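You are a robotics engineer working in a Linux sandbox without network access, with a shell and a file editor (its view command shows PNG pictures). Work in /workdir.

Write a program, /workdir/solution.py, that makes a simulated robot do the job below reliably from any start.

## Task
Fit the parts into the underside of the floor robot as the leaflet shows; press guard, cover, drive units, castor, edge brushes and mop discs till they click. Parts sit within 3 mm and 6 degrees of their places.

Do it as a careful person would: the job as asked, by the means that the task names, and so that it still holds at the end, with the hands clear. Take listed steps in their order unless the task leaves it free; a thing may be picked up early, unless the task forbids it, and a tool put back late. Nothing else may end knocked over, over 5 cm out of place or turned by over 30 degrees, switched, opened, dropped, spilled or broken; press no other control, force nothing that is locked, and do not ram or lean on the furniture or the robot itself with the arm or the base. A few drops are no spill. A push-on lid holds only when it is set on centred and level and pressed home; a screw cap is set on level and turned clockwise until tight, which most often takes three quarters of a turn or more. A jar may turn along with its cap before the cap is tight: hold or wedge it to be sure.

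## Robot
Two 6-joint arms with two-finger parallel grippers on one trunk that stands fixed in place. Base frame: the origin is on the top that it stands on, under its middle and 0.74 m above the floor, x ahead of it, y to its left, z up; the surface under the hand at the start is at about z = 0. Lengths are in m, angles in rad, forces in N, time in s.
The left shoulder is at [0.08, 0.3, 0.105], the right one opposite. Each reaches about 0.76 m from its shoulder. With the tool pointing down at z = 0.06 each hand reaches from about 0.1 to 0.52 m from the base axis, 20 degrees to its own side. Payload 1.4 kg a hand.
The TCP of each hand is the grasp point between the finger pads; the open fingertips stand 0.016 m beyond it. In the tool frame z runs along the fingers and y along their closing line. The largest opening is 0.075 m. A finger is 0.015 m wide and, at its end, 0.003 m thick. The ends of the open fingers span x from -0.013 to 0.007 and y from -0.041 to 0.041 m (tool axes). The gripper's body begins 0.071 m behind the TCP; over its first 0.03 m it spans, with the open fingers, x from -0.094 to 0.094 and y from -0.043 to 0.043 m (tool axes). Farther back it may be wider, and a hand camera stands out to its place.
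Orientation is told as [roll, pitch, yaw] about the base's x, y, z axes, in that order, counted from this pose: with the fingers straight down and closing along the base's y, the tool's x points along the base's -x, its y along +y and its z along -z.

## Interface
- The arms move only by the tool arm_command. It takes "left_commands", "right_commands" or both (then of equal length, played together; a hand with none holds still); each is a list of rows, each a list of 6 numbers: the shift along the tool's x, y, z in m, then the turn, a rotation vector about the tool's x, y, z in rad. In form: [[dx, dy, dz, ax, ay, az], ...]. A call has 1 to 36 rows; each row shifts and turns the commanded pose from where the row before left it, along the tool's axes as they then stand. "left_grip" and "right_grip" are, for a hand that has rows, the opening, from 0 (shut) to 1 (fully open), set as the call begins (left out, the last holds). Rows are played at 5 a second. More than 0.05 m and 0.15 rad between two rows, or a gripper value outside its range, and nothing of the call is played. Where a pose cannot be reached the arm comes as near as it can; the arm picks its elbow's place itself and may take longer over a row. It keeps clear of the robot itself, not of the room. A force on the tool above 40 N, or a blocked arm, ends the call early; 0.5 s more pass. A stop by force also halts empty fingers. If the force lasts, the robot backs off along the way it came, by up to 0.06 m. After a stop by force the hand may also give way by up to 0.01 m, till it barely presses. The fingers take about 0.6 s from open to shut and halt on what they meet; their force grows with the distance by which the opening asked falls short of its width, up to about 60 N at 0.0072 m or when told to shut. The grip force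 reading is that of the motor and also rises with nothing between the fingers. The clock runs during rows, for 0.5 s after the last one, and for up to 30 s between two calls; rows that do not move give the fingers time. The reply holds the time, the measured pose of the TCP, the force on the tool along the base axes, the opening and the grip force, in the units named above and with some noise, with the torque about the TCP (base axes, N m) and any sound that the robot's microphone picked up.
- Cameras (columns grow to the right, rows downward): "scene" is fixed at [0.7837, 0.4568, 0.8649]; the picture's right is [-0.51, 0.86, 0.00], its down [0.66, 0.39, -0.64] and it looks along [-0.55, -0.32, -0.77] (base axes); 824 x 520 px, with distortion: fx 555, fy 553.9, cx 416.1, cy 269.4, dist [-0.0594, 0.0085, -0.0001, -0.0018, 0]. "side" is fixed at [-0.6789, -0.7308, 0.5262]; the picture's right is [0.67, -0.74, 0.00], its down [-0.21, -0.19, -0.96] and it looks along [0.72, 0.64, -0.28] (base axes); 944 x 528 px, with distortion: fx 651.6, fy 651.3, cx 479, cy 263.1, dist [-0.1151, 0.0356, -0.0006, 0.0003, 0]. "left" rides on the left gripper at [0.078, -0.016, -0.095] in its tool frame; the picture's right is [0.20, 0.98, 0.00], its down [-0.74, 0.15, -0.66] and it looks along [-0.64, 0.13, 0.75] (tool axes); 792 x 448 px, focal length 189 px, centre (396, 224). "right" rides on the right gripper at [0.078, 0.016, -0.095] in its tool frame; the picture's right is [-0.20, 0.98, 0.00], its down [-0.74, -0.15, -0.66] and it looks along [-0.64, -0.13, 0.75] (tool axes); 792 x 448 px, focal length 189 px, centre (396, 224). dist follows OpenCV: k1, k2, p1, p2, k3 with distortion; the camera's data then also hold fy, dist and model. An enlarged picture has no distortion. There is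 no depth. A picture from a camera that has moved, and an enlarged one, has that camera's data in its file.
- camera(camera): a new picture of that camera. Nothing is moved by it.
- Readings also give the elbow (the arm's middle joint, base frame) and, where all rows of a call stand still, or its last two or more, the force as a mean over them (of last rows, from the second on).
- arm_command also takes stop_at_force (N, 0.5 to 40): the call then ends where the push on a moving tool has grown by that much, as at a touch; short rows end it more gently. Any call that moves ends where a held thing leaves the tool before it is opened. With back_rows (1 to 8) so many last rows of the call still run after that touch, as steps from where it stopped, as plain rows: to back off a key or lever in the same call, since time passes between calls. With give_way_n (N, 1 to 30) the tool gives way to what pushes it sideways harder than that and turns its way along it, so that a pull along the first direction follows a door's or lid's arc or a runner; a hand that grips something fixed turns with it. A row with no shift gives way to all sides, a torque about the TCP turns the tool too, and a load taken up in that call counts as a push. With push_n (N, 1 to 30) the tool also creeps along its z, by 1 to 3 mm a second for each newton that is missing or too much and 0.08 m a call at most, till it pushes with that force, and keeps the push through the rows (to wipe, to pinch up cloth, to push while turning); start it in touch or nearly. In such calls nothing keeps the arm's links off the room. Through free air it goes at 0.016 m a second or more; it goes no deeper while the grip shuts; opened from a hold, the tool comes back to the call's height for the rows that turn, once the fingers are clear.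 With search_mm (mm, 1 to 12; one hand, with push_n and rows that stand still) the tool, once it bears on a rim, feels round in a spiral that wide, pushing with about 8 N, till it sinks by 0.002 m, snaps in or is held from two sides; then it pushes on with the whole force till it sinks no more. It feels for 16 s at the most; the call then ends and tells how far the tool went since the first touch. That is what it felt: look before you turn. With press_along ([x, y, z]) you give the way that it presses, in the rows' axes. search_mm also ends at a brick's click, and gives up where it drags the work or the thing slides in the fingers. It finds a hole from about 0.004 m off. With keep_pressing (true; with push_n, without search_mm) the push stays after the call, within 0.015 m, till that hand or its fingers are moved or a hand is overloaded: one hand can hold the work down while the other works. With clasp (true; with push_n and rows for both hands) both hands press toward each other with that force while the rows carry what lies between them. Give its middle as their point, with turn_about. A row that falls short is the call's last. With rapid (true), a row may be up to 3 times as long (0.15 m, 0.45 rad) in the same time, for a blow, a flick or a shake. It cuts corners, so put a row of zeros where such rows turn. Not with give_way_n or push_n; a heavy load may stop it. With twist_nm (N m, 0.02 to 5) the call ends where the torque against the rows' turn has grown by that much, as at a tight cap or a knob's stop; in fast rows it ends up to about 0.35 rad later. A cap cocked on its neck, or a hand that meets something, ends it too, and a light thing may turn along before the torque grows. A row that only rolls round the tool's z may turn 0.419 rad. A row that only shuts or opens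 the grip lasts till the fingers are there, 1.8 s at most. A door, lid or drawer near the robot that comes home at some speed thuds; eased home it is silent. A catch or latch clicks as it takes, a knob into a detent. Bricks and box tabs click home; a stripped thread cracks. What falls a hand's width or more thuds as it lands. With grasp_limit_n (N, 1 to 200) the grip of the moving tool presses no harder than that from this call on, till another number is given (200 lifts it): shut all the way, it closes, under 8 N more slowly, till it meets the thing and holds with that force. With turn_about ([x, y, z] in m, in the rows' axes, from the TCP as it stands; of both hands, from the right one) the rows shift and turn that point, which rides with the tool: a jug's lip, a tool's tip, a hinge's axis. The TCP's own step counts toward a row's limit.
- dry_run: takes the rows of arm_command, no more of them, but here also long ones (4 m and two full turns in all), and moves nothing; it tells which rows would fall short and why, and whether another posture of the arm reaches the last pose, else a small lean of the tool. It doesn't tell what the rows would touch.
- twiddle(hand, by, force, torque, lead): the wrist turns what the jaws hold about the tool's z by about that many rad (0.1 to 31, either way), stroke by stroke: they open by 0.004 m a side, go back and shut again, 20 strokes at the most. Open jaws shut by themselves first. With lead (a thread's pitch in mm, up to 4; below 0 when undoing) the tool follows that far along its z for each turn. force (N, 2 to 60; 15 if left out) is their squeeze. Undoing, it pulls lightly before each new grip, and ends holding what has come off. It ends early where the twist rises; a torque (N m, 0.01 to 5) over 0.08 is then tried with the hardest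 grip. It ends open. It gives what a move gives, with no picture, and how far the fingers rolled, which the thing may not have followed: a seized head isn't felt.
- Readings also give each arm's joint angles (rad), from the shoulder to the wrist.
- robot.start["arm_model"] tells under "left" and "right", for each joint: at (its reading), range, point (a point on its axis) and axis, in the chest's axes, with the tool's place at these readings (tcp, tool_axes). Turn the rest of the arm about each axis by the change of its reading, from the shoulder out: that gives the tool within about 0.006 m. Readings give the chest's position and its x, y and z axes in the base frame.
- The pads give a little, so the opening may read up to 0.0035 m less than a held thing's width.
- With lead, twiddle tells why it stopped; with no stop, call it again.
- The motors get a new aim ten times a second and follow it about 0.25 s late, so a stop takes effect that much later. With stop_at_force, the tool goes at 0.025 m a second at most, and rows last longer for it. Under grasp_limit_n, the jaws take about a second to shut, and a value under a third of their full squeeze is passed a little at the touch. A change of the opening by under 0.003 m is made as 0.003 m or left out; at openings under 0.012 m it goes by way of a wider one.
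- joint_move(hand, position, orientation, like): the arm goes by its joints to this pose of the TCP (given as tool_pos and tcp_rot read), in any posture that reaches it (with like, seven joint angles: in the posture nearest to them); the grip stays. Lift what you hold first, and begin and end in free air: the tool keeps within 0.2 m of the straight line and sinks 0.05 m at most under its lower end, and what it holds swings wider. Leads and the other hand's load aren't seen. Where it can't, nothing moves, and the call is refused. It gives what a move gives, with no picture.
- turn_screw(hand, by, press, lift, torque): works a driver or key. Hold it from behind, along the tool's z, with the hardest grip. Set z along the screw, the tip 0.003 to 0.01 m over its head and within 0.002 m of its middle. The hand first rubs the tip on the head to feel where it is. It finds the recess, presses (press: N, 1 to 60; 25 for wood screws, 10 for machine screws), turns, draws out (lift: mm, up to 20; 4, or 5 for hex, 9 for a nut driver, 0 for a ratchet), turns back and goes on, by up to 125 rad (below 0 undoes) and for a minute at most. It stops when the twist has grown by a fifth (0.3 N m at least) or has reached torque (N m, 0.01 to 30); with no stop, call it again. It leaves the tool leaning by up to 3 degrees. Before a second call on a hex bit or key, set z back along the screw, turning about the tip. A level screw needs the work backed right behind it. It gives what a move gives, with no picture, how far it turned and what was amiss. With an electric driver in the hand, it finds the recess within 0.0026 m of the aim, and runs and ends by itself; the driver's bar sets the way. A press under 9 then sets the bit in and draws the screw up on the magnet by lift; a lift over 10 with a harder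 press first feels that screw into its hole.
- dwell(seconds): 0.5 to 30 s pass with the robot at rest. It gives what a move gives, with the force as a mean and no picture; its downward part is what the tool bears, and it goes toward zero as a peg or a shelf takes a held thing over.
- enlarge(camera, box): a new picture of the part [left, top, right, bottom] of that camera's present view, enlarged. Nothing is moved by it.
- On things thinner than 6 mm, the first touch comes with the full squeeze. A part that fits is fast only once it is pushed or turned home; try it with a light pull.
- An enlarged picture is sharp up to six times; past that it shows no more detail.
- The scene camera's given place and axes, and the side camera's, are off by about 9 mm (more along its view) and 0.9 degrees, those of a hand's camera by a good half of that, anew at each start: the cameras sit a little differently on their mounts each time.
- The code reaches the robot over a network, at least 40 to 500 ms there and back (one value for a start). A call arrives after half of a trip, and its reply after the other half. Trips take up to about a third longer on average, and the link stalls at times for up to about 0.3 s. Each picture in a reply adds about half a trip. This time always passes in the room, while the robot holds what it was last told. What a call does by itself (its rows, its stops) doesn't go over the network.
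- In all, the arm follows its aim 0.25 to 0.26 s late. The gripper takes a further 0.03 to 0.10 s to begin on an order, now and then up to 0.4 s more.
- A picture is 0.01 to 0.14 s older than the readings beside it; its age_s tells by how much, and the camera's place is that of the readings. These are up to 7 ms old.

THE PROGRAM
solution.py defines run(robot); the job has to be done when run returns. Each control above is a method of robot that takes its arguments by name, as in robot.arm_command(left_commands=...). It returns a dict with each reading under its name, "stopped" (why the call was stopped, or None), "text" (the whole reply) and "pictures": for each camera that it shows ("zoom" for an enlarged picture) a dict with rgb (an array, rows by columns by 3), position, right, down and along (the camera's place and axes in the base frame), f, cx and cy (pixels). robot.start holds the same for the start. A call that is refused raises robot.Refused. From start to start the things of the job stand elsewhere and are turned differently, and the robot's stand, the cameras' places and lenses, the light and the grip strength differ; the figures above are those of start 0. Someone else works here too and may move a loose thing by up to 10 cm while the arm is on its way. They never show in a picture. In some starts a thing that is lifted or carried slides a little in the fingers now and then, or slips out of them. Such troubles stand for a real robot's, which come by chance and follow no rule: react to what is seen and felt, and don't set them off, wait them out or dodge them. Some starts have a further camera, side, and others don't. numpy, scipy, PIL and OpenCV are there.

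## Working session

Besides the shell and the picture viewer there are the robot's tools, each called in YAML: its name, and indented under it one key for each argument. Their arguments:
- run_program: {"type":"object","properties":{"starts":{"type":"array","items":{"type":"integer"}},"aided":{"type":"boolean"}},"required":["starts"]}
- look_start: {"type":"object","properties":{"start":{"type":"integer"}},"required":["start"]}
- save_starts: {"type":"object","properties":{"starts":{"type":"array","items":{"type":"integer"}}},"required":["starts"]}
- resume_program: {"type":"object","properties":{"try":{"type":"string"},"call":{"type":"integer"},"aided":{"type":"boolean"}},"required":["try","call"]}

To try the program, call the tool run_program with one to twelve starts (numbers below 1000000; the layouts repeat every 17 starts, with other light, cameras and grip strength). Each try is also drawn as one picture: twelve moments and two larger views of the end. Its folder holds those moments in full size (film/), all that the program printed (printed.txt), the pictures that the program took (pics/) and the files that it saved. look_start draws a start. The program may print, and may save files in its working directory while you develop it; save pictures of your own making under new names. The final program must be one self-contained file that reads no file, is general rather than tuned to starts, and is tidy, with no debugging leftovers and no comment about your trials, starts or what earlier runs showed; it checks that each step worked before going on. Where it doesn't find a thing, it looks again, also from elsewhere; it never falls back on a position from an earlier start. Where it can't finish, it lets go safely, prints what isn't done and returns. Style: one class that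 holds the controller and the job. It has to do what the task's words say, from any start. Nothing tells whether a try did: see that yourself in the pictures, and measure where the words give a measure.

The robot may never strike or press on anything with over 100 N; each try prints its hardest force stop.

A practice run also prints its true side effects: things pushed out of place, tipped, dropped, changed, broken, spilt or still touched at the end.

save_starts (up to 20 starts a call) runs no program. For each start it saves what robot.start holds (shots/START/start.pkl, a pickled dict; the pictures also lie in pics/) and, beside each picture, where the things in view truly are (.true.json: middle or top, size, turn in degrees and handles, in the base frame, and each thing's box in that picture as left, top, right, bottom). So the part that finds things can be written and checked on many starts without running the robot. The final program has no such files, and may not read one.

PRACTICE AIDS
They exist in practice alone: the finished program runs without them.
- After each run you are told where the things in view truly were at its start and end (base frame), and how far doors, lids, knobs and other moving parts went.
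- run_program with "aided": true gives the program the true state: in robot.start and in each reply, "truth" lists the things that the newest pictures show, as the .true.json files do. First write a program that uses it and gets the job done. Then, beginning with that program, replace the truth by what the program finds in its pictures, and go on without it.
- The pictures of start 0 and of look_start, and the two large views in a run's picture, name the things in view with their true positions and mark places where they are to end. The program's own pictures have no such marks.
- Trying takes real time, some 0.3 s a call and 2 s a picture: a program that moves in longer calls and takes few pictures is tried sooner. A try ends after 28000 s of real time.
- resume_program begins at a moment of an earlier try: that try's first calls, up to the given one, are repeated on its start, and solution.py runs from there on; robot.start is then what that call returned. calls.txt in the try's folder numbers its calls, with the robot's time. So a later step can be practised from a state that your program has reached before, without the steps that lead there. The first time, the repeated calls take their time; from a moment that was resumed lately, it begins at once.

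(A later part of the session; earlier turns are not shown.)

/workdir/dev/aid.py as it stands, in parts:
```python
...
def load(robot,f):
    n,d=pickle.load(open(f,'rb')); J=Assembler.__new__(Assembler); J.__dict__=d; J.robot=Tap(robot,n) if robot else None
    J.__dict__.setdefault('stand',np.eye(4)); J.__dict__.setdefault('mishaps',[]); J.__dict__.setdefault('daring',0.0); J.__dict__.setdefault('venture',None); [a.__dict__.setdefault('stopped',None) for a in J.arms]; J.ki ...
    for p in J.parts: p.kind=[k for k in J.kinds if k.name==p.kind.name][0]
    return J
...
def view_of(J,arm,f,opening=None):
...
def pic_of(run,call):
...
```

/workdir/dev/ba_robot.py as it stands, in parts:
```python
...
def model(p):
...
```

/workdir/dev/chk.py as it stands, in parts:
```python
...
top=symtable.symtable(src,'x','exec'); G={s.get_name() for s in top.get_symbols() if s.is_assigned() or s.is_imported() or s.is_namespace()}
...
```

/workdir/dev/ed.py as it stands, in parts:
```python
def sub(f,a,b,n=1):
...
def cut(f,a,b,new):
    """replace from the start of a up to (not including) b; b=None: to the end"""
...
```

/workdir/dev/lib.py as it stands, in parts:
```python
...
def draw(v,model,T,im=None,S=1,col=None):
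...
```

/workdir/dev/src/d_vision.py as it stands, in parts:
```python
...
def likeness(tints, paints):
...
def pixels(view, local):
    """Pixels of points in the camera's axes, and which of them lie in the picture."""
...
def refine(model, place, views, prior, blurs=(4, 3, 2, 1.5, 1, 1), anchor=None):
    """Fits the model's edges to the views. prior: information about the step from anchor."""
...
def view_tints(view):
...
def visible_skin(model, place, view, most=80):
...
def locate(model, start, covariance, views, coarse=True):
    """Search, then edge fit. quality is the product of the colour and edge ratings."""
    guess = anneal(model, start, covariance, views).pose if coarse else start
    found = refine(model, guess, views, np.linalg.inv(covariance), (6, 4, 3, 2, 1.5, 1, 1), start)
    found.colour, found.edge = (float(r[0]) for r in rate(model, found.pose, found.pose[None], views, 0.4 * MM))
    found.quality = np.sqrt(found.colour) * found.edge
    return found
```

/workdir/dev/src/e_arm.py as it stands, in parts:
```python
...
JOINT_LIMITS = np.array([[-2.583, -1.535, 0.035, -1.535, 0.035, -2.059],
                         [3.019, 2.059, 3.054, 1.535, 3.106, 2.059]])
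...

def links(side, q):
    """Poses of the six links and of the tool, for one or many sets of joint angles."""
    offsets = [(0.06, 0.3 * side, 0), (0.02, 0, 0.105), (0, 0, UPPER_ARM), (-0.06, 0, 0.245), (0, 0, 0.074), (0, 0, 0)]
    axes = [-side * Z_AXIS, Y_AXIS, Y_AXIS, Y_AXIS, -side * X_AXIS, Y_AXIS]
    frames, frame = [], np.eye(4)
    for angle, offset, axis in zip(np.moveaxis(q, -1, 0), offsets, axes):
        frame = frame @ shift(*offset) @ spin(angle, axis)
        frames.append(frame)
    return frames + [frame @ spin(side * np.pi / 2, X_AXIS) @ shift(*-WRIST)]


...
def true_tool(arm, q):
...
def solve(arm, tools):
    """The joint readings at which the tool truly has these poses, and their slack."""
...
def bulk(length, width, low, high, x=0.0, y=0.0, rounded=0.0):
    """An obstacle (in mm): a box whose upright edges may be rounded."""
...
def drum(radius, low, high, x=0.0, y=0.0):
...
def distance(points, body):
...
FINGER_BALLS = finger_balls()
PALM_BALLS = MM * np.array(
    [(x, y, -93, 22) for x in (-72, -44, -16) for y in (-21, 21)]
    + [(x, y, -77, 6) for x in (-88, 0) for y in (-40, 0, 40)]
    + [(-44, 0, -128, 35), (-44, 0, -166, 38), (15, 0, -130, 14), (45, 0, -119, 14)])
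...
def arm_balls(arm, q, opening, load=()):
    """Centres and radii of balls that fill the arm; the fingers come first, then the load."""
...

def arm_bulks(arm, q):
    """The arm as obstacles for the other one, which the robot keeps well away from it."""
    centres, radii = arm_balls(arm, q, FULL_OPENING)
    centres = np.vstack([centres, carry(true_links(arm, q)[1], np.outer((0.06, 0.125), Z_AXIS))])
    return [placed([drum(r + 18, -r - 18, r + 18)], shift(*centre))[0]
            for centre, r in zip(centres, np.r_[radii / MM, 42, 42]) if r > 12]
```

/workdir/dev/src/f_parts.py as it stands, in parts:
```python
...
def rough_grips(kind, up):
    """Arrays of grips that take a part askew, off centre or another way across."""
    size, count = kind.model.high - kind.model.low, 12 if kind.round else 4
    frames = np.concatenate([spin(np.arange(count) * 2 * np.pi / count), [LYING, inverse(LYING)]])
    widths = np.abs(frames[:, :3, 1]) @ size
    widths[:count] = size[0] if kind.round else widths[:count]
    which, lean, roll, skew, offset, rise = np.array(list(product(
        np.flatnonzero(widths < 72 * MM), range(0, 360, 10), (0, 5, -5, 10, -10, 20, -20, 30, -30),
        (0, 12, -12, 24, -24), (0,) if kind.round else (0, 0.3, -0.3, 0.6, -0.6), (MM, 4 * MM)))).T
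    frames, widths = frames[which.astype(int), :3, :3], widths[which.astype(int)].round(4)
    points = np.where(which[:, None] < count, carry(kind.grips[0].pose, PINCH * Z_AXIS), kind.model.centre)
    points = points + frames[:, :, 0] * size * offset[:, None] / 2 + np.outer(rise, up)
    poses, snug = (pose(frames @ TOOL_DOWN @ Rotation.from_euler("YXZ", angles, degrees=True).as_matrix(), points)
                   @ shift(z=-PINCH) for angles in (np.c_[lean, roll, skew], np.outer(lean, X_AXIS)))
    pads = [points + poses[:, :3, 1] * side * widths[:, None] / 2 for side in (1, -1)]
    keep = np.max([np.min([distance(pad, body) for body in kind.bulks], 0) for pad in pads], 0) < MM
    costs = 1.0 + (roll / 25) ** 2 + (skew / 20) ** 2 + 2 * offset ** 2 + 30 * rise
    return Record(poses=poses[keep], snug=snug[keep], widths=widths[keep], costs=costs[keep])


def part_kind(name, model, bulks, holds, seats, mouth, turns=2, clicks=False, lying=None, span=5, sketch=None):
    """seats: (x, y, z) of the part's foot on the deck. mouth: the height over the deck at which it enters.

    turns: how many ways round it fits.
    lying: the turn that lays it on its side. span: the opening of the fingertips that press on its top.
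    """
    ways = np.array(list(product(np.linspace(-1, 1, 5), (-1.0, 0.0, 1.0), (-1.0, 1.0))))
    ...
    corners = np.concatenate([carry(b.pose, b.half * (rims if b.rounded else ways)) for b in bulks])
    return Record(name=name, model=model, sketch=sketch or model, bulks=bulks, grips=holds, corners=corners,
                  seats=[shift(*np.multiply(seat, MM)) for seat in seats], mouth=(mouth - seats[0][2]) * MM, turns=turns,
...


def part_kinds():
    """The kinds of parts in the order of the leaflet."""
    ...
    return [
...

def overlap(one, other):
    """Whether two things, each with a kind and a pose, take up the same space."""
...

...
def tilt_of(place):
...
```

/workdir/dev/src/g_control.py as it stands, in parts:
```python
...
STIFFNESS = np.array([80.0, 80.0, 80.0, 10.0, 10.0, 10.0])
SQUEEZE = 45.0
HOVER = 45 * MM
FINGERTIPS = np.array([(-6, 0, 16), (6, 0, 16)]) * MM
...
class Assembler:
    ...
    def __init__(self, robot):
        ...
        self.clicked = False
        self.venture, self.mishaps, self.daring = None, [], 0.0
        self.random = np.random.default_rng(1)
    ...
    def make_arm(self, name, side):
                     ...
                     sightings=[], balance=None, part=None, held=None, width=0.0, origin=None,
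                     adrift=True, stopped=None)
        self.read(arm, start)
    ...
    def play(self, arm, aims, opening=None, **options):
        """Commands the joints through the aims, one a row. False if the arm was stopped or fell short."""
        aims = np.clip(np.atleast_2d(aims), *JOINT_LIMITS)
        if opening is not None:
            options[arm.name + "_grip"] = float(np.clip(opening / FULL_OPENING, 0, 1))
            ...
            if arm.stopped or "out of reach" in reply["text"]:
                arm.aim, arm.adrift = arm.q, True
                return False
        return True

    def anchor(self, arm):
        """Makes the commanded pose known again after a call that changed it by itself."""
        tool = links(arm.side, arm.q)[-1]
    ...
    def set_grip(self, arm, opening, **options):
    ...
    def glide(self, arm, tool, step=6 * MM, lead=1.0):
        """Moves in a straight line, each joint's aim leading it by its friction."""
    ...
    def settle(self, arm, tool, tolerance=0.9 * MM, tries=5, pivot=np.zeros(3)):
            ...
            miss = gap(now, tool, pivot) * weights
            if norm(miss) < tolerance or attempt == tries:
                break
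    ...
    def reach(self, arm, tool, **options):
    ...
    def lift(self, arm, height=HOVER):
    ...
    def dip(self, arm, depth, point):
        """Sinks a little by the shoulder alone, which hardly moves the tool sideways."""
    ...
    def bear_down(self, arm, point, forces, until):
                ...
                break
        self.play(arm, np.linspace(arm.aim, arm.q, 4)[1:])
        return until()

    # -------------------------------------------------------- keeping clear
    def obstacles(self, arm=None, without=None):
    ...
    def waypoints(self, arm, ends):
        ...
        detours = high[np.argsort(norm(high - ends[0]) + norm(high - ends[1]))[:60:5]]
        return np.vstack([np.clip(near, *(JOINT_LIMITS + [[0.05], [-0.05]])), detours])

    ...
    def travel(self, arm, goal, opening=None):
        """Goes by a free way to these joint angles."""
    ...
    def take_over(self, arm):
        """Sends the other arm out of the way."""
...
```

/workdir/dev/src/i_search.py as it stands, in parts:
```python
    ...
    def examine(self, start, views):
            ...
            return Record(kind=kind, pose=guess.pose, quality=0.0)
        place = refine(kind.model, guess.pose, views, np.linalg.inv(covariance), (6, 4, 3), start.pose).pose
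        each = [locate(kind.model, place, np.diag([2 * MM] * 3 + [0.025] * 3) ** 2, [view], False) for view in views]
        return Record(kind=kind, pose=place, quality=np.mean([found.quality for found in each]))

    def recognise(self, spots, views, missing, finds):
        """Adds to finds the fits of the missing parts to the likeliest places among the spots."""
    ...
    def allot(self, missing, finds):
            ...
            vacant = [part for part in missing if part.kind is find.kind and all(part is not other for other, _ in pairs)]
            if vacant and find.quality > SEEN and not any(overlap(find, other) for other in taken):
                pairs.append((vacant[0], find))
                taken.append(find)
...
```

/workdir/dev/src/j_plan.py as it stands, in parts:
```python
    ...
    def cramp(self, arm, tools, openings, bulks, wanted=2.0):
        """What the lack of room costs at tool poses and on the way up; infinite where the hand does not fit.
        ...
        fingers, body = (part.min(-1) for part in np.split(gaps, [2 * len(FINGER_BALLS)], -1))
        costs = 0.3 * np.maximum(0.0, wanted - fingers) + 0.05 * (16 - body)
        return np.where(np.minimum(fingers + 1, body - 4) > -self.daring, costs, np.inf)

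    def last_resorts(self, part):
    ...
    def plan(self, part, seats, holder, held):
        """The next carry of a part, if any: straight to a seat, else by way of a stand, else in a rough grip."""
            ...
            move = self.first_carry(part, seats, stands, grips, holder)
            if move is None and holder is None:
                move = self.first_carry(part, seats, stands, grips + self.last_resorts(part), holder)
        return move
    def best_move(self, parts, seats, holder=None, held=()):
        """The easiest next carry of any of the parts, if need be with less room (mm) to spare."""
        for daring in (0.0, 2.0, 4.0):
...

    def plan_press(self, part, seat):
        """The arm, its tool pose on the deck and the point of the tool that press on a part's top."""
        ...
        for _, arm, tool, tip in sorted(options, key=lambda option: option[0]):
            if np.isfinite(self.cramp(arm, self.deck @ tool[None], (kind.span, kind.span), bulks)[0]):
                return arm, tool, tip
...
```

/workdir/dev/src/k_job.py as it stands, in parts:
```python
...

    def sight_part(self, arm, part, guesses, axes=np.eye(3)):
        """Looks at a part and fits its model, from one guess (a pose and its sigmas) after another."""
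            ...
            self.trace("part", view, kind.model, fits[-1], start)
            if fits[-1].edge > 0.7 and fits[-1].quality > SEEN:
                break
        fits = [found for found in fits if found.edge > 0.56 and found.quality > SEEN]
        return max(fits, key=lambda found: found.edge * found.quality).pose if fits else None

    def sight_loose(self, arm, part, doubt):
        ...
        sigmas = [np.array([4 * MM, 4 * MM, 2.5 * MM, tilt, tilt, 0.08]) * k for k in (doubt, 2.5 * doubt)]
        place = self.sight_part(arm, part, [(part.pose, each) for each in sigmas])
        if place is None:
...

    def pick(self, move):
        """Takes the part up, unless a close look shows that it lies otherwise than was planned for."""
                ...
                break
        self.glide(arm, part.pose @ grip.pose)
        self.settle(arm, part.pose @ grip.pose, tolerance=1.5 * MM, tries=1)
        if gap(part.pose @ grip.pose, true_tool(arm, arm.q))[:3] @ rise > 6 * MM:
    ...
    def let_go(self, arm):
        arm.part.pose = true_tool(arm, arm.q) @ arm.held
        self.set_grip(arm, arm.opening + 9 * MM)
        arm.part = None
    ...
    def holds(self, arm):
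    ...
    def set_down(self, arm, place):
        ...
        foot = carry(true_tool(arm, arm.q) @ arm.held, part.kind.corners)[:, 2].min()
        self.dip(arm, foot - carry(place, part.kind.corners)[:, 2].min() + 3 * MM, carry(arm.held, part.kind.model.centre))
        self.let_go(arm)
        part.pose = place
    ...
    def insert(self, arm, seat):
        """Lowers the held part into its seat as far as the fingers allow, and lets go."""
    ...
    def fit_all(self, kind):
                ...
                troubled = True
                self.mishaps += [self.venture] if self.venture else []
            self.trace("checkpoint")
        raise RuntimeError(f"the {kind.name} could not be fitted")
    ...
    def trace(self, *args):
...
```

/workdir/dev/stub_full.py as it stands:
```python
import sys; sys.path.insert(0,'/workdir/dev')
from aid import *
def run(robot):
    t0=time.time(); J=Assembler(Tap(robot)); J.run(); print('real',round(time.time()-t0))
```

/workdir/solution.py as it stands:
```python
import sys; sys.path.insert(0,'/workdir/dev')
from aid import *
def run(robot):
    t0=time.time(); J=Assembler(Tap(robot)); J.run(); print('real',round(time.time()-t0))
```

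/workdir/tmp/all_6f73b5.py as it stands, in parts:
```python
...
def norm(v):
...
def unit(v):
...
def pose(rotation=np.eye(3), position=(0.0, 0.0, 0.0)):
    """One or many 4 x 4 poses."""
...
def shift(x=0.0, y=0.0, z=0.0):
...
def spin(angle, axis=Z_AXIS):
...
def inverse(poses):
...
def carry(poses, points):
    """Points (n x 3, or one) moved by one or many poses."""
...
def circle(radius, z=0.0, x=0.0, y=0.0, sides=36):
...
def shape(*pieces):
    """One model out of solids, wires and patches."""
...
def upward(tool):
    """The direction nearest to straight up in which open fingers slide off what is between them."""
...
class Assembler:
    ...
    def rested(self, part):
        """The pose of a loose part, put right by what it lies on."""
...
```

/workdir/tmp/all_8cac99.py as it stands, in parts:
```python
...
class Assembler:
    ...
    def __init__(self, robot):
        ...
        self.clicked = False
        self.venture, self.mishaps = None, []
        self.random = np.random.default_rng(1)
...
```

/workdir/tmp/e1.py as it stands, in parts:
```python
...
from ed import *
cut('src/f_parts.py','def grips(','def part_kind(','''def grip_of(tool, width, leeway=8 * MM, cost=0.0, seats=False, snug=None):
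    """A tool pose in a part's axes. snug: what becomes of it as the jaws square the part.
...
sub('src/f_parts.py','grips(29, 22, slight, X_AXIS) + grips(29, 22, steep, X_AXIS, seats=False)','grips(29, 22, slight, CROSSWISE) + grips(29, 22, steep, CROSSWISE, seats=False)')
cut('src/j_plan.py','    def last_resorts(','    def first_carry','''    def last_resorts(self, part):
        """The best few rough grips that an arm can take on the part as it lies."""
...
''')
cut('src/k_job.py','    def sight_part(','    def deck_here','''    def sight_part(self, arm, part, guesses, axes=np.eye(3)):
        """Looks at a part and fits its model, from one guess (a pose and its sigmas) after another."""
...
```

View /workdir/runs/026_start148/film.png

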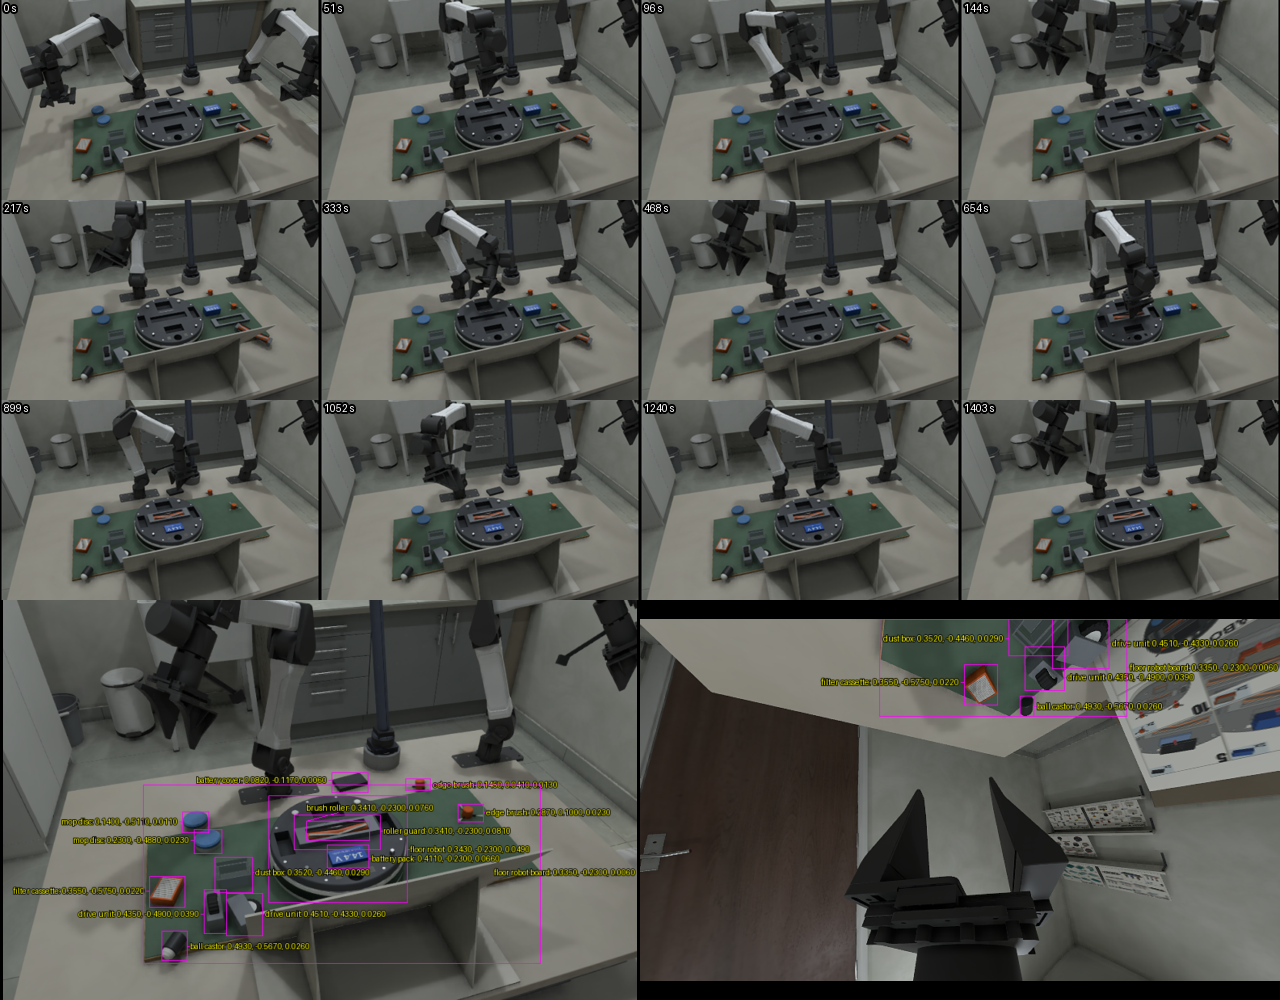

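```bash
cd /workdir; cat dev/ed.py; cat > dev/e.py <<'E'
from ed import *
# joint-end trap
sub('src/g_control.py','''                     adrift=True, stopped=None)''','''                     adrift=True, stopped=None, balks=0)''')
sub('src/g_control.py','''        aims = np.clip(np.atleast_2d(aims), *JOINT_LIMITS)
''','''        aims = np.clip(np.atleast_2d(aims), *within_limits(0.035 * (arm.balks % 4)))
''')
sub('src/g_control.py','''                arm.aim, arm.adrift = arm.q, True
                return False
        return True
''','''                arm.aim, arm.adrift = arm.q, True
                arm.balks += "at its end" in reply["text"]
                return False
        arm.balks = 0
        return True
''')
sub('src/g_control.py','''np.clip(near, *(JOINT_LIMITS + [[0.05], [-0.05]]))''','''np.clip(near, *within_limits(0.05))''')
sub('src/e_arm.py','''def links(side, q):''','''def within_limits(margin):
    return JOINT_LIMITS + [[margin], [-margin]]


def links(side, q):''')
# contact guard
sub('src/g_control.py','''            if norm(miss) < tolerance or attempt == tries:''','''            if norm(miss) < tolerance or attempt == tries or arm.push > TOUCH:''')
sub('src/g_control.py','''SQUEEZE = 45.0
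''','''SQUEEZE, TOUCH = 45.0, 8.0
''')
sub('src/g_control.py','''        self.play(arm, np.linspace(arm.aim, arm.q, 4)[1:])
        return until()
''','''        self.relax(arm)
        return until()

    def relax(self, arm):
        self.play(arm, np.linspace(arm.aim, arm.q, 4)[1:])
''')
sub('src/k_job.py','''        arm.part.pose = true_tool(arm, arm.q) @ arm.held
        self.set_grip(arm, arm.opening + 9 * MM)''','''        if arm.push > TOUCH:
            self.relax(arm)
        arm.part.pose = true_tool(arm, arm.q) @ arm.held
        self.set_grip(arm, arm.opening + 9 * MM)''')
sub('src/k_job.py','''        self.dip(arm, foot - carry(place, part.kind.corners)[:, 2].min() + 3 * MM, carry(arm.held, part.kind.model.centre))
''','''        if arm.push < TOUCH:
            depth = foot - carry(place, part.kind.corners)[:, 2].min() + 3 * MM
            self.dip(arm, depth, carry(arm.held, part.kind.model.centre))
''')
# pick
cut('src/k_job.py','''    def pick(self, move):''','''        self.glide(arm, part.pose @ grip.pose)
''','''    def way_down(self, arm, part, grip):
        """The opening that best passes between a part and its neighbours, and the height from which they are near."""
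        tool, heights = part.pose @ grip.pose, np.linspace(0, HOVER, 10)
        q = solve(arm, pose(position=np.outer(heights, upward(tool))) @ tool)[0]
        centres, radii = (each[..., :2 * len(FINGER_BALLS), :] for each in arm_balls(arm, q, grip.opening))
        gaps = np.min([distance(centres.reshape(-1, 3), body) for body in self.obstacles(without=part)], 0)
        gaps = (gaps.reshape(len(q), -1) - np.tile(FINGER_BALLS[:, 3], 2)).min(1)
        leeway = (grip.opening - grip.width) / 2
        leeway = min(leeway, max(4 * MM, (leeway + gaps.min()) / 2))
        return grip.width + 2 * leeway, heights[gaps < 9 * MM].max(initial=0.0) + 5 * MM

    def pick(self, move):
        """Takes the part up, unless a close look shows that it lies otherwise than was planned for."""
        part, arm, grip = move.part, move.arm, move.grip
        part.pose = move.start
        rise = upward(part.pose @ grip.pose)
        tips = carry(part.pose @ grip.pose, FINGERTIPS)
        above = (carry(part.pose, part.kind.corners) @ rise).max() - (tips @ rise).min()
        opening, clear = self.way_down(arm, part, grip)
        close, leeway = min(above, 22 * MM) + 4 * MM, (opening - grip.width) / 2

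        def poised(height):
            return shift(*height * rise) @ part.pose @ grip.pose

        self.take_over(arm)
        self.venture = arm, poised(0)
        self.travel(arm, solve(arm, poised(max(HOVER, above + 15 * MM, clear)))[0], opening)
        self.sight_loose(arm, part, 1.0)
        if norm(gap(move.start, part.pose, part.kind.model.centre) * [1, 1, 1, 0.05, 0.05, 0.05]) > 12 * MM:
            return False
        if clear > close:
            self.reach(arm, poised(clear), tolerance=1.5 * MM, tries=3)
        for _ in range(4):
            self.reach(arm, poised(close), tolerance=min(1.5 * MM, leeway / 3))
            if arm.push > TOUCH:
                self.lift(arm, 15 * MM)
            self.sight_loose(arm, part, 0.4)
            if abs((inverse(true_tool(arm, arm.q)) @ poised(close))[1, 3]) < leeway / 3:
                break
''')
sub('src/k_job.py','''        centres, radii = (each[..., :2 * len(FINGER_BALLS), :] for each in arm_balls(arm, q, grip.opening))
''','''        centres = arm_balls(arm, q, grip.opening)[0][:, :2 * len(FINGER_BALLS)]
''')
E
cd dev; python e.py; sed -n '/def pick/,/def let_go/p' src/k_job.py
```

```text
def sub(f,a,b,n=1):
    f='/workdir/dev/'+f
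    s=open(f).read(); assert s.count(a)>=1,(f,a); open(f,'w').write(s.replace(a,b) if n==0 else s.replace(a,b,n))
def cut(f,a,b,new):
    """replace from the start of a up to (not including) b; b=None: to the end"""
    f='/workdir/dev/'+f
    s=open(f).read(); i=s.index(a); j=len(s) if b is None else s.index(b,i+1); open(f,'w').write(s[:i]+new+s[j:])
    def pick(self, move):
        """Takes the part up, unless a close look shows that it lies otherwise than was planned for."""
        part, arm, grip = move.part, move.arm, move.grip
        part.pose = move.start
        rise = upward(part.pose @ grip.pose)
        tips = carry(part.pose @ grip.pose, FINGERTIPS)
        above = (carry(part.pose, part.kind.corners) @ rise).max() - (tips @ rise).min()
        opening, clear = self.way_down(arm, part, grip)
        close, leeway = min(above, 22 * MM) + 4 * MM, (opening - grip.width) / 2

        def poised(height):
            return shift(*height * rise) @ part.pose @ grip.pose

        self.take_over(arm)
        self.venture = arm, poised(0)
        self.travel(arm, solve(arm, poised(max(HOVER, above + 15 * MM, clear)))[0], opening)
        self.sight_loose(arm, part, 1.0)
        if norm(gap(move.start, part.pose, part.kind.model.centre) * [1, 1, 1, 0.05, 0.05, 0.05]) > 12 * MM:
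            return False
        if clear > close:
            self.reach(arm, poised(clear), tolerance=1.5 * MM, tries=3)
        for _ in range(4):
            self.reach(arm, poised(close), tolerance=min(1.5 * MM, leeway / 3))
            if arm.push > TOUCH:
                self.lift(arm, 15 * MM)
            self.sight_loose(arm, part, 0.4)
            if abs((inverse(true_tool(arm, arm.q)) @ poised(close))[1, 3]) < leeway / 3:
                break
        self.glide(arm, part.pose @ grip.pose)
        self.settle(arm, part.pose @ grip.pose, tolerance=1.5 * MM, tries=1)
        if gap(part.pose @ grip.pose, true_tool(arm, arm.q))[:3] @ rise > 6 * MM:
            self.lift(arm, 25 * MM)
            raise RuntimeError(f"the fingers do not get around the {part.kind.name}")
        self.settle(arm, part.pose @ grip.pose, tolerance=1.5 * MM, tries=2)
        self.set_grip(arm, 0.0, grasp_limit_n=SQUEEZE)
        off = inverse(part.pose @ grip.pose) @ true_tool(arm, arm.q)
        off = pose(rot(rotvec(off[:3, :3]) * Y_AXIS), off[:3, 3] * [1, 0, 1])
        arm.part, arm.width, arm.held = part, grip.width, inverse(grip.snug @ off)
        arm.origin, part.clicked, part.presses = part.pose, False, 0
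        if self.holds(arm):
            self.glide(arm, raised(true_tool(arm, arm.q), HOVER), lead=1.4)
        self.sight_held(arm, [inverse(grip.pose @ off)])
        return True

    def let_go(self, arm):
```

```bash
cd /workdir; cat > dev/e.py <<'E'
from ed import *
sub('src/f_parts.py','''def part_kind(name, model, bulks, holds, seats, mouth, turns=2, clicks=False, lying=None, span=5, sketch=None):
    """seats: (x, y, z) of the part's foot on the deck. mouth: the height over the deck at which it enters.

    turns: how many ways round it fits.
    lying: the turn that lays it on its side. span: the opening of the fingertips that press on its top.
    """''','''def part_kind(name, model, bulks, holds, seats, mouth, turns=2, clicks=False, lying=None, span=5, sketch=None):
    """seats: (x, y, z) of the part's foot on the deck. mouth: the height over the deck at which it enters.

    turns: how many ways round it fits. lying: the turn that lays it on its side.
    span: the opening of the fingertips that press on its top. sketch: a simpler model to search with.
    """''')
cut('src/f_parts.py','''    return Record(name=name, model=model, sketch''','''def part_kinds''','''    seats = [shift(*np.multiply(seat, MM)) for seat in seats]
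    sides = [np.eye(4)] + [spin(np.pi)] * (turns == 1) + [lying] * (lying is not None)
    return Record(name=name, model=model, sketch=sketch or model, bulks=bulks, grips=holds, corners=corners,
                  seats=seats, mouth=mouth * MM - seats[0][2, 3], turns=turns, round=turns > 2, clicks=clicks,
                  lying=lying, sides=sides, span=span * MM, height=model.high[2],
                  release=max(0.0, 2 * MM - carry(seats[0] @ holds[0].pose, FINGERTIPS)[:, 2].min()))


''')
sub('src/f_parts.py','''def overlap(one, other):''','''def end_for_end(kind, place):
    """The other pose, if any, in which a part that lies so would look much the same."""
    if kind.turns > 1 and tilt_of(place) < 0.8:
        return []
    axis = np.eye(3)[np.abs(place[2, :3]).argmax()] if not kind.round else unit(place[2, :3] * [1, 1, 0])
    return [place @ shift(z=17 * MM) @ spin(np.pi, axis) @ shift(z=-17 * MM)]


def overlap(one, other):''')
sub('src/i_search.py','''        place = refine(kind.model, guess.pose, views, np.linalg.inv(covariance), (6, 4, 3), start.pose).pose
        each = [locate(kind.model, place, np.diag([2 * MM] * 3 + [0.025] * 3) ** 2, [view], False) for view in views]
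        return Record(kind=kind, pose=place, quality=np.mean([found.quality for found in each]))
''','''        place = refine(kind.model, guess.pose, views, np.linalg.inv(covariance), (6, 4, 3), start.pose).pose
        finds = [Record(kind=kind, pose=each, quality=np.mean([verify(kind.model, each, view).quality for view in views]))
                 for each in [place] + end_for_end(kind, place)]
        return max(finds, key=lambda find: find.quality)
''')
sub('src/i_search.py','''            if vacant and find.quality > SEEN and not any(overlap(find, other) for other in taken):
''','''            fitted = [part for part in self.parts if part.kind is find.kind and part.seat is not None]
            if vacant and find.quality > SEEN and not any(overlap(find, other) for other in taken + fitted):
''')
open('/workdir/dev/src/d_vision.py','a').write('''

def verify(model, place, view):
    """The fit to a view of a pose that is nearly right, if at all."""
    return locate(model, place, np.diag([2 * MM] * 3 + [0.025] * 3) ** 2, [view], coarse=False)
''')
sub('src/k_job.py','''    def sight_part(self, arm, part, guesses, axes=np.eye(3)):''','''    def sight_part(self, arm, part, guesses, axes=np.eye(3), either_way=False):''')
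sub('src/k_job.py','''            if fits[-1].edge > 0.7 and fits[-1].quality > SEEN:
''','''            for other in end_for_end(kind, fits[-1].pose) if either_way else ():
                found = verify(kind.model, other, view)
                self.trace("twin", view, kind.model, found, other)
                fits[-1] = found if found.quality > fits[-1].quality + 0.03 else fits[-1]
            if fits[-1].edge > 0.7 and fits[-1].quality > SEEN:
''')
sub('src/k_job.py','''[(part.pose, each) for each in sigmas])''','''[(part.pose, each) for each in sigmas], either_way=doubt >= 1)''')
# the robot's own guard
sub('src/e_arm.py','''def arm_bulks(arm, q):''','''def base_gap(arm, q):
    """About how far the hand is from where the robot stops it short of its own arm's base."""
    nominal = Record(**{**vars(arm), "errors": 0 * arm.errors})
    centres, radii = arm_balls(nominal, q, 50 * MM)
    margins = np.r_[[29] * 2 * len(FINGER_BALLS), [0] * len(PALM_BALLS), 17] * MM
    hand = centres[..., :len(margins), :] - [0.06, 0.3 * arm.side, 0]
    gaps = np.minimum(*(distance(hand.reshape(-1, 3), body) for body in (bulk(22, 166, 0, 42), drum(39, 0, 144))))
    return (gaps.reshape(hand.shape[:-1]) - radii[:len(margins)] - margins).min(-1)


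def arm_bulks(arm, q):''')
sub('src/j_plan.py','''        costs = 0.3 * np.maximum(0.0, wanted - fingers) + 0.05 * (16 - body)
''','''        crowding = np.maximum(0.0, 12 - base_gap(arm, q[0]) / MM)
        costs = 0.3 * np.maximum(0.0, wanted - fingers) + 0.05 * (16 - body) + 0.012 * crowding ** 2
''')
sub('src/j_plan.py','''            if move is None and holder is None:
''','''            if holder is None and (move is None or len(self.mishaps) > 1):
''')
sub('src/k_job.py','''                self.mishaps += [self.venture] if self.venture else []
''','''                if self.venture:
                    self.mishaps += [self.venture] * (1 + 2 * self.venture[0].adrift)
''')
sub('aid.py',"[a.__dict__.setdefault('stopped',None) for a in J.arms]","[(a.__dict__.setdefault('stopped',None),a.__dict__.setdefault('balks',0)) for a in J.arms]")
E
cd dev; python e.py; cd ..; python dev/chk.py; cat > dev/t.py <<'E'
import sys; sys.path.insert(0,'/workdir/dev')
from aid import *
class N:
    n=0
    def note(s,*a): print(*a)
J=load(None,'runs/026_start148/c246.pkl'); J.robot=N(); part=[p for p in J.parts if p.kind.name=='battery cover'][0]
for k in range(3):
    t=time.time(); m=J.best_move([part],part.kind.seats); J.trace('move',m); T=m.start@m.grip.pose
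    print(time.time()-t,base_gap(m.arm,solve(m.arm,T)[0]),J.way_down(m.arm,Record(kind=part.kind,pose=m.start),m.grip)); J.mishaps+=[(m.arm,T)]*3
J=load(None,'runs/026_start152/c240.pkl'); J.robot=N(); part=[p for p in J.parts if p.kind.name=='roller guard'][0]
m=J.best_move([part],part.kind.seats); J.trace('move',m); part.pose=m.start; print(J.way_down(m.arm,part,m.grip))
J=load(None,'runs/026_start142/c399.pkl'); part=[p for p in J.parts if p.kind.name=='drive unit' and p.seat is None][0]; arm=J.arms[1]
v=view_of(J,arm,pic_of('runs/026_start142',402),0.075); f=locate(part.kind.model,part.pose,np.diag([.004]*3+[.03,.03,.08])**2,[v]); print(f.quality,[verify(part.kind.model,o,v).quality for o in end_for_end(part.kind,f.pose)])
E
python dev/t.py
```

```text
unknown attrs set() unused {'section', 'Assembler', 'misfit'} lines 1960 long 13
>> 0 battery cover right grip [0. 0. 0. 0. 0. 0.] cost 0.0 total 2.1 from [  78. -108.   -1.] tilt 0 to seat
0.027132511138916016 0.016769216771009024 (np.float64(0.06199999862880024), np.float64(0.015))
>> 0 battery cover right grip [0. 0. 0. 0. 0. 0.] cost 0.0 total 4.2 from [  78. -108.   -1.] tilt 0 to seat
2.135279417037964 0.016769216771009024 (np.float64(0.06199999862880024), np.float64(0.015))
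>> 0 battery cover right grip [0. 0. 0. 0. 0. 0.] cost 0.0 total 6.3 from [  78. -108.   -1.] tilt 0 to seat
1.9870641231536865 0.016769216771009024 (np.float64(0.06199999862880024), np.float64(0.015))
>> 0 roller guard left grip [ 27.   0.   4.  16.  -0. 179.] cost 2.3 total 6.9 from [375.  39.   8.] tilt 2 to [300. -40.  12.] tilt 0
(np.float64(0.06268784615465087), np.float64(0.01))
0.5553371159398042 [np.float64(0.5514191449508551)]
```

```bash
cd /workdir; cat > dev/t.py <<'E'
import sys; sys.path.insert(0,'/workdir/dev')
from aid import *
class N:
    n=0
    def note(s,*a): print(*a)
J=load(None,'runs/026_start148/c260.pkl'); J.robot=N(); part=[p for p in J.parts if p.kind.name=='battery cover'][0]; part.pose=J.rested(part); J.mishaps=[]
for k in range(4):
    t=time.time(); m=J.best_move([part],part.kind.seats); J.trace('move',m); T=m.start@m.grip.pose
    print(time.time()-t,base_gap(m.arm,solve(m.arm,T)[0]),solve(m.arm,T)); J.mishaps+=[(m.arm,T)]*3
J=load(None,'runs/026_start152/c240.pkl'); J.robot=N(); part=[p for p in J.parts if p.kind.name=='roller guard'][0]; part.pose=J.rested(part)
m=J.best_move([part],part.kind.seats); J.trace('move',m); part.pose=m.start; print(J.way_down(m.arm,part,m.grip))
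J=load(None,'runs/026_start142/c399.pkl'); part=[p for p in J.parts if p.kind.name=='drive unit' and p.seat is None][0]; arm=J.arms[1]
v=view_of(J,arm,pic_of('runs/026_start142',402),0.075); f=locate(part.kind.model,part.pose,np.diag([.004]*3+[.03,.03,.08])**2,[v]); g=verify(part.kind.model,end_for_end(part.kind,f.pose)[0],v)
print(f.colour,f.edge,g.colour,g.edge)
ims=[]
for x in (f,g):
    im=draw(v,part.kind.model,x.pose); pts,pa=visible_skin(part.kind.model,x.pose,v); u=pixels(v,carry(inverse(v.pose)@x.pose,pts))[0].astype(int); l=likeness(view_tints(v)[u[:,1],u[:,0]],pa)
    for a,b in zip(u,l): cv2.circle(im,tuple(a),3,(255,int(255*b),0))
    ims.append(im)
cv2.imwrite('tmp/m.png',np.hstack(ims))
E
python dev/t.py
```

```text
>> 0 battery cover right grip [ -2.   0.   1.   0. -10.   0.] cost 0.0 total 3.1 from [  78. -107.    0.] tilt 0 to seat
0.29275012016296387 0.0015304123653761652 (array([ 1.42, -0.26,  2.47,  0.81,  1.5 , -0.29]), np.float64(0.5848789256056177))
>> 0 battery cover right grip [ -2.   0.   1.   0. -10.   0.] cost 0.0 total 5.2 from [  78. -107.    0.] tilt 0 to seat
1.8081085681915283 0.0015304123653761652 (array([ 1.42, -0.26,  2.47,  0.81,  1.5 , -0.29]), np.float64(0.5848789256056177))
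>> 0 battery cover left grip [  3.  -1.   0.  30.  -4. 165.] cost 2.2 total 7.0 from [  78. -107.    0.] tilt 0 to [240.  -0.  12.] tilt 0
2.2775747776031494 0.17995110165848888 (array([ 1.5 ,  0.44,  1.7 ,  0.66,  1.52, -0.15]), np.float64(0.3726393611707328))
>> 0 battery cover right grip [ -2.   0.   1.   0. -10.   0.] cost 0.0 total 7.3 from [  78. -107.    0.] tilt 0 to seat
2.085770606994629 0.0015304123653761652 (array([ 1.42, -0.26,  2.47,  0.81,  1.5 , -0.29]), np.float64(0.5848789256056177))
>> 0 roller guard right grip [ -2.   0.   1.   0. -10.   0.] cost 0.0 total 1.5 from [376.  39.  12.] tilt 0 to seat
(np.float64(0.06070549482964882), np.float64(0.02))
0.5283381172145406 0.7640129649170511 0.38266846759995415 0.8913956324639024
```

View /workdir/tmp/m.png

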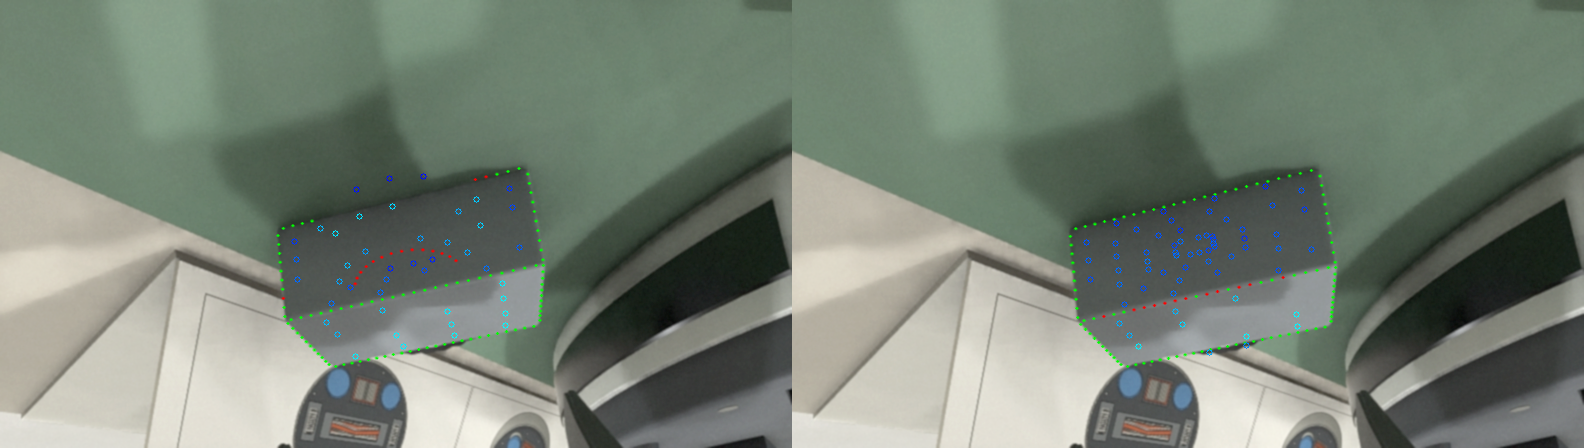

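```bash
cd /workdir; cat > dev/e.py <<'E'
from ed import *
sub('src/d_vision.py','''    found.quality = np.sqrt(found.colour) * found.edge
''','''    found.quality = np.sqrt(found.colour) * found.edge
    found.merit = found.quality * found.edge
''')
sub('src/d_vision.py','''    """Search, then edge fit. quality is the product of the colour and edge ratings."""''','''    """Search, then edge fit. quality joins the colour and edge ratings; merit leans more on the edges."""''')
sub('src/k_job.py','''found if found.quality > fits[-1].quality + 0.03 else''','''found if found.merit > fits[-1].merit + 0.02 else''')
sub('src/k_job.py','''key=lambda found: found.edge * found.quality''','''key=lambda found: found.merit''')
sub('src/i_search.py','''        finds = [Record(kind=kind, pose=each, quality=np.mean([verify(kind.model, each, view).quality for view in views]))
                 for each in [place] + end_for_end(kind, place)]
        return max(finds, key=lambda find: find.quality)
''','''        places = [place] + end_for_end(kind, place)
        fits = [[verify(kind.model, each, view) for view in views] for each in places]
        best = np.argmax([sum(found.merit for found in each) for each in fits])
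        return Record(kind=kind, pose=places[best], quality=np.mean([found.quality for found in fits[best]]))
''')
sub('src/j_plan.py','''        return np.where(np.minimum(fingers + 1, body - 4) > -self.daring, costs, np.inf)
''','''        lack = np.maximum(0.0, -np.minimum(fingers + 1, body - 4))
        return np.where(lack < 4, costs + lack + np.minimum(lack, 1.0), np.inf)
''')
sub('src/j_plan.py','''(move is None or len(self.mishaps) > 1)''','''(move is None or move.total > 4.5)''')
cut('src/j_plan.py','''        """The easiest next carry of any''','''    def plan_press''','''        """The easiest next carry of any of the parts."""
        moves = [self.plan(part, seats, holder, held) for part in parts]
        return min(filter(None, moves), key=lambda move: move.total, default=None)

''')
sub('src/g_control.py','''self.venture, self.mishaps, self.daring = None, [], 0.0''','''self.venture, self.mishaps = None, []''')
sub('src/j_plan.py','''            if np.isfinite(self.cramp(arm, self.deck @ tool[None], (kind.span, kind.span), bulks)[0]):''','''            if self.cramp(arm, self.deck @ tool[None], (kind.span, kind.span), bulks)[0] < 2:''')
E
cd dev; python e.py; cd ..; python dev/chk.py; python dev/t.py; cat dev/plantest.py; (python dev/plantest.py 0 1 2 3 4 5 6 7 8 > tmp/p1.txt & python dev/plantest.py 9 10 11 12 13 14 15 16 > tmp/p2.txt; wait); cat tmp/p1.txt tmp/p2.txt | cut -c1-250
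```

```text
unknown attrs set() unused {'section', 'Assembler', 'misfit'} lines 1959 long 12
>> 0 battery cover right grip [ -2.   0.   1.   0. -10.   0.] cost 0.0 total 3.1 from [  78. -107.    0.] tilt 0 to seat
0.3650050163269043 0.0015304123653761652 (array([ 1.42, -0.26,  2.47,  0.81,  1.5 , -0.29]), np.float64(0.5848789256056177))
>> 0 battery cover right grip [0. 0. 0. 0. 0. 0.] cost 0.0 total 4.9 from [  78. -107.    0.] tilt 0 to seat
2.094388484954834 0.018850368956096056 (array([ 1.46, -0.08,  2.34,  0.92,  1.55, -0.25]), np.float64(0.5802947542653504))
>> 0 battery cover right grip [ -2.   0.   1.   0. -10.   0.] cost 0.0 total 6.7 from [  78. -107.    0.] tilt 0 to seat
2.005636215209961 0.0015304123653761652 (array([ 1.42, -0.26,  2.47,  0.81,  1.5 , -0.29]), np.float64(0.5848789256056177))
>> 0 battery cover left grip [  3.  -1.   0.  30.  -4. 165.] cost 2.2 total 7.0 from [  78. -107.    0.] tilt 0 to [240.  -0.  12.] tilt 0
2.604304790496826 0.17995110165848888 (array([ 1.5 ,  0.44,  1.7 ,  0.66,  1.52, -0.15]), np.float64(0.3726393611707328))
>> 0 roller guard right grip [ -2.   0.   1.   0. -10.   0.] cost 0.0 total 1.5 from [376.  39.  12.] tilt 0 to seat
(np.float64(0.06070549482964882), np.float64(0.02))
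0.5283381172145406 0.7640129649170511 0.38266846759995415 0.8913956324639024
from aid import *
import sys
def setup(n):
    J=Assembler(Fake(n)); ts=all_truth(n); J.deck=true_deck(ts); adopt(J,ts)
    for t in ts:
        if 'leaflet' in t['name']: J.leaflet=shift(*t['centre'][:2])@spin(np.radians(t['yaw']))@shift(y=-.096)
    for a in J.arms: a.q=a.rest
    return J
def why(J,part):
    k=part.kind; bulks=J.obstacles(without=part); out=[]
    for a in J.arms:
        tools=part.pose@spins(k)[:,None]@np.array([g.pose for g in k.grips]); tools=tools.reshape(-1,4,4)
        sl=np.minimum(*(solve(a,raised(tools,h))[1] for h in (0,HOVER))); ok=np.flatnonzero((sl>0)&(tools[:,2,2]<-.3))
        rs=[(-min(9,J.cramp(a,tools[i][None],[min(k.grips[i%len(k.grips)].width+e,.075) for e in (0,.012)],bulks)[0])/1e3,i) for i in ok]
        rs.sort(reverse=True)
        out.append(f'{a.name} maxslack {np.nanmax(sl):.2f} n {len(ok)} '+str([(round(r*1e3),round(np.degrees(np.arccos(-tools[i,2,2]))),round(float(sl[i]),2)) for r,i in rs[:3]]))
    return out
if __name__=='__main__':
  for n in map(int,sys.argv[1:]):
    J=setup(n); line=[]; worst=[]; t0=time.time()
    for k in J.kinds:
        cnt=0
        while True:
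            loose=[p for p in J.parts if p.kind is k and p.seat is None]
            if not loose: break
            taken=[p.seat[:3,3] for p in J.parts if p.kind is k and p.seat is not None]; seats=[s for s in k.seats if all(norm(s[:3,3]-t)>MM for t in taken)]
            try:
                m=J.best_move(loose,seats); cnt+=1
                if m is None: raise RuntimeError('none')
                if J.daring: print('  daring',n,k.name,J.daring)
                worst.append(solve(m.arm,m.stand@m.way@m.grip.pose)[1] if m.seat is not None else 9)
                if cnt>10: raise RuntimeError('loop')
                if m.grip.cost>.5: print('  rough',n,k.name,m.arm.name,'w',round(m.grip.width*1e3),fgap(gap(k.grips[0].pose,m.grip.pose,PINCH*Z_AXIS)),round(m.grip.cost,1),'tooltilt',round(180-np.degrees(tilt_of(m.start@m.grip.pose))),'to',fmt(m.stand))
                if m.seat is None: m.part.pose=m.stand@m.way
                else: m.part.seat=m.seat@m.way; m.part.pose=J.deck@m.part.seat
            except RuntimeError as e:
                p=loose[0]; p.pose=p.last if p.pose is None else p.pose; print('  FAIL',n,k.name,(p.pose[:3,3]*1e3).round(),round(np.degrees(tilt_of(p.pose))),*why(J,p)); p.seat=seats[0]; p.pose=J.deck@p.seat
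        line.append(str(cnt))
    print(n,' '.join(line),round(time.time()-t0),'s',np.sort(worst)[:3],flush=True)Traceback (most recent call last):
  File "/workdir/dev/plantest.py", line 30, in <module>
    if J.daring: print('  daring',n,k.name,J.daring)
       ^^^^^^^^
AttributeError: 'Assembler' object has no attribute 'daring'
Traceback (most recent call last):
  File "/workdir/dev/plantest.py", line 30, in <module>
    if J.daring: print('  daring',n,k.name,J.daring)
       ^^^^^^^^
AttributeError: 'Assembler' object has no attribute 'daring'
```

```bash
cd /workdir; sed -i '/J.daring/d' dev/plantest.py; sed -i 's/0.012 \* crowding/0.02 * crowding/' dev/src/j_plan.py;  (python dev/plantest.py 0 1 2 3 4 5 6 7 8 > tmp/p1.txt & python dev/plantest.py 9 10 11 12 13 14 15 16 > tmp/p2.txt; wait); cat tmp/p1.txt tmp/p2.txt | sed 's/  */ /g' | cut -c1-200
```

```text
0 1 1 1 1 4 2 1 1 2 2 11 s [0.13 0.17 0.19]
 rough 1 brush roller left w 33 [ 0. -0.1 1. 15.6 -15.6 177.8] 1.2 tooltilt 7 to [120. -80. 0. 0. 0. 100.]
1 2 1 1 1 4 3 1 1 3 2 15 s [0.13 0.15 0.2 ]
2 1 1 1 1 4 3 1 1 2 2 12 s [0.08 0.19 0.2 ]
3 2 1 1 1 3 3 1 1 2 2 7 s [0.13 0.17 0.19]
 rough 4 battery cover left w 46 [ 0. 0. 1. 2.8 10.9 -24.4] 3.4 tooltilt 11 to [360. 360. 12. 0. 0. 120.]
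4 1 1 1 2 4 2 1 1 2 3 14 s [0.11 0.11 0.15]
 rough 5 castor right w 46 [ 0. 1. 1.3 -102.4 47.7 93.8] 1.1 tooltilt 40 to [198.4 19.9 26.4 29.6 110.4 110.4]
5 1 1 1 1 4 3 1 1 2 2 14 s [0.23 0.27 0.29]
 rough 6 brush roller left w 33 [ -0.1 -0.1 1. 15.6 15.6 -177.8] 1.2 tooltilt 7 to [120. 120. 0. 0. 0. 80.]
6 2 1 1 1 6 3 1 1 2 2 29 s [0.17 0.21 0.27]
 rough 7 filter right w 59 [ 0.2 0.3 0.9 -15.7 -15.7 -89. ] 1.0 tooltilt 9 to [120. -80. 0. 0. 0. 120.]
7 2 1 1 1 5 3 1 2 2 2 17 s [0.23 0.27 0.29]
8 2 1 1 1 6 3 1 1 2 2 31 s [0.15 0.18 0.21]
9 1 1 1 1 4 2 1 1 2 2 25 s [0.13 0.17 0.19]
10 1 1 1 1 4 2 1 1 2 2 10 s [0.19 0.23 0.3 ]
 rough 11 brush roller left w 33 [ -0.1 -0.1 1. 16.1 13. -165.9] 1.6 tooltilt 8 to [ 450. 400. 12. -0. -0. -100.]
11 2 1 1 1 3 3 1 1 2 2 15 s [0.13 0.19 0.19]
12 2 1 1 1 4 3 1 1 2 2 23 s [0.19 0.23 0.27]
13 1 1 1 1 6 2 1 1 2 2 32 s [0.13 0.17 0.19]
14 1 1 1 1 3 2 1 1 2 2 3 s [0.13 0.17 0.19]
15 1 1 1 1 5 2 1 1 2 2 15 s [0.13 0.2 0.21]
 rough 16 brush roller left w 33 [ 0.2 0.2 1. 61.6 -0. 169.1] 1.0 tooltilt 31 to [450. -0. 12. 0. 0. 100.]
 rough 16 drive unit right w 52 [ -1. 0. 4.2 105. 28.1 -114.6] 1.1 tooltilt 30 to [ 236.2 -480. 26.4 -127.3 0. 127.3]
16 2 1 1 1 6 3 1 1 2 2 27 s [0.19 0.23 0.27]
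```

```bash
cd /workdir; sed -i 's/costs = 1.0 + (roll \/ 25)/costs = 2.0 + (roll \/ 25)/' dev/src/f_parts.py; python dev/chk.py; cp dev/stub_full.py solution.py
```

```text
unknown attrs set() unused {'Assembler', 'section', 'misfit'} lines 1959 long 12
```

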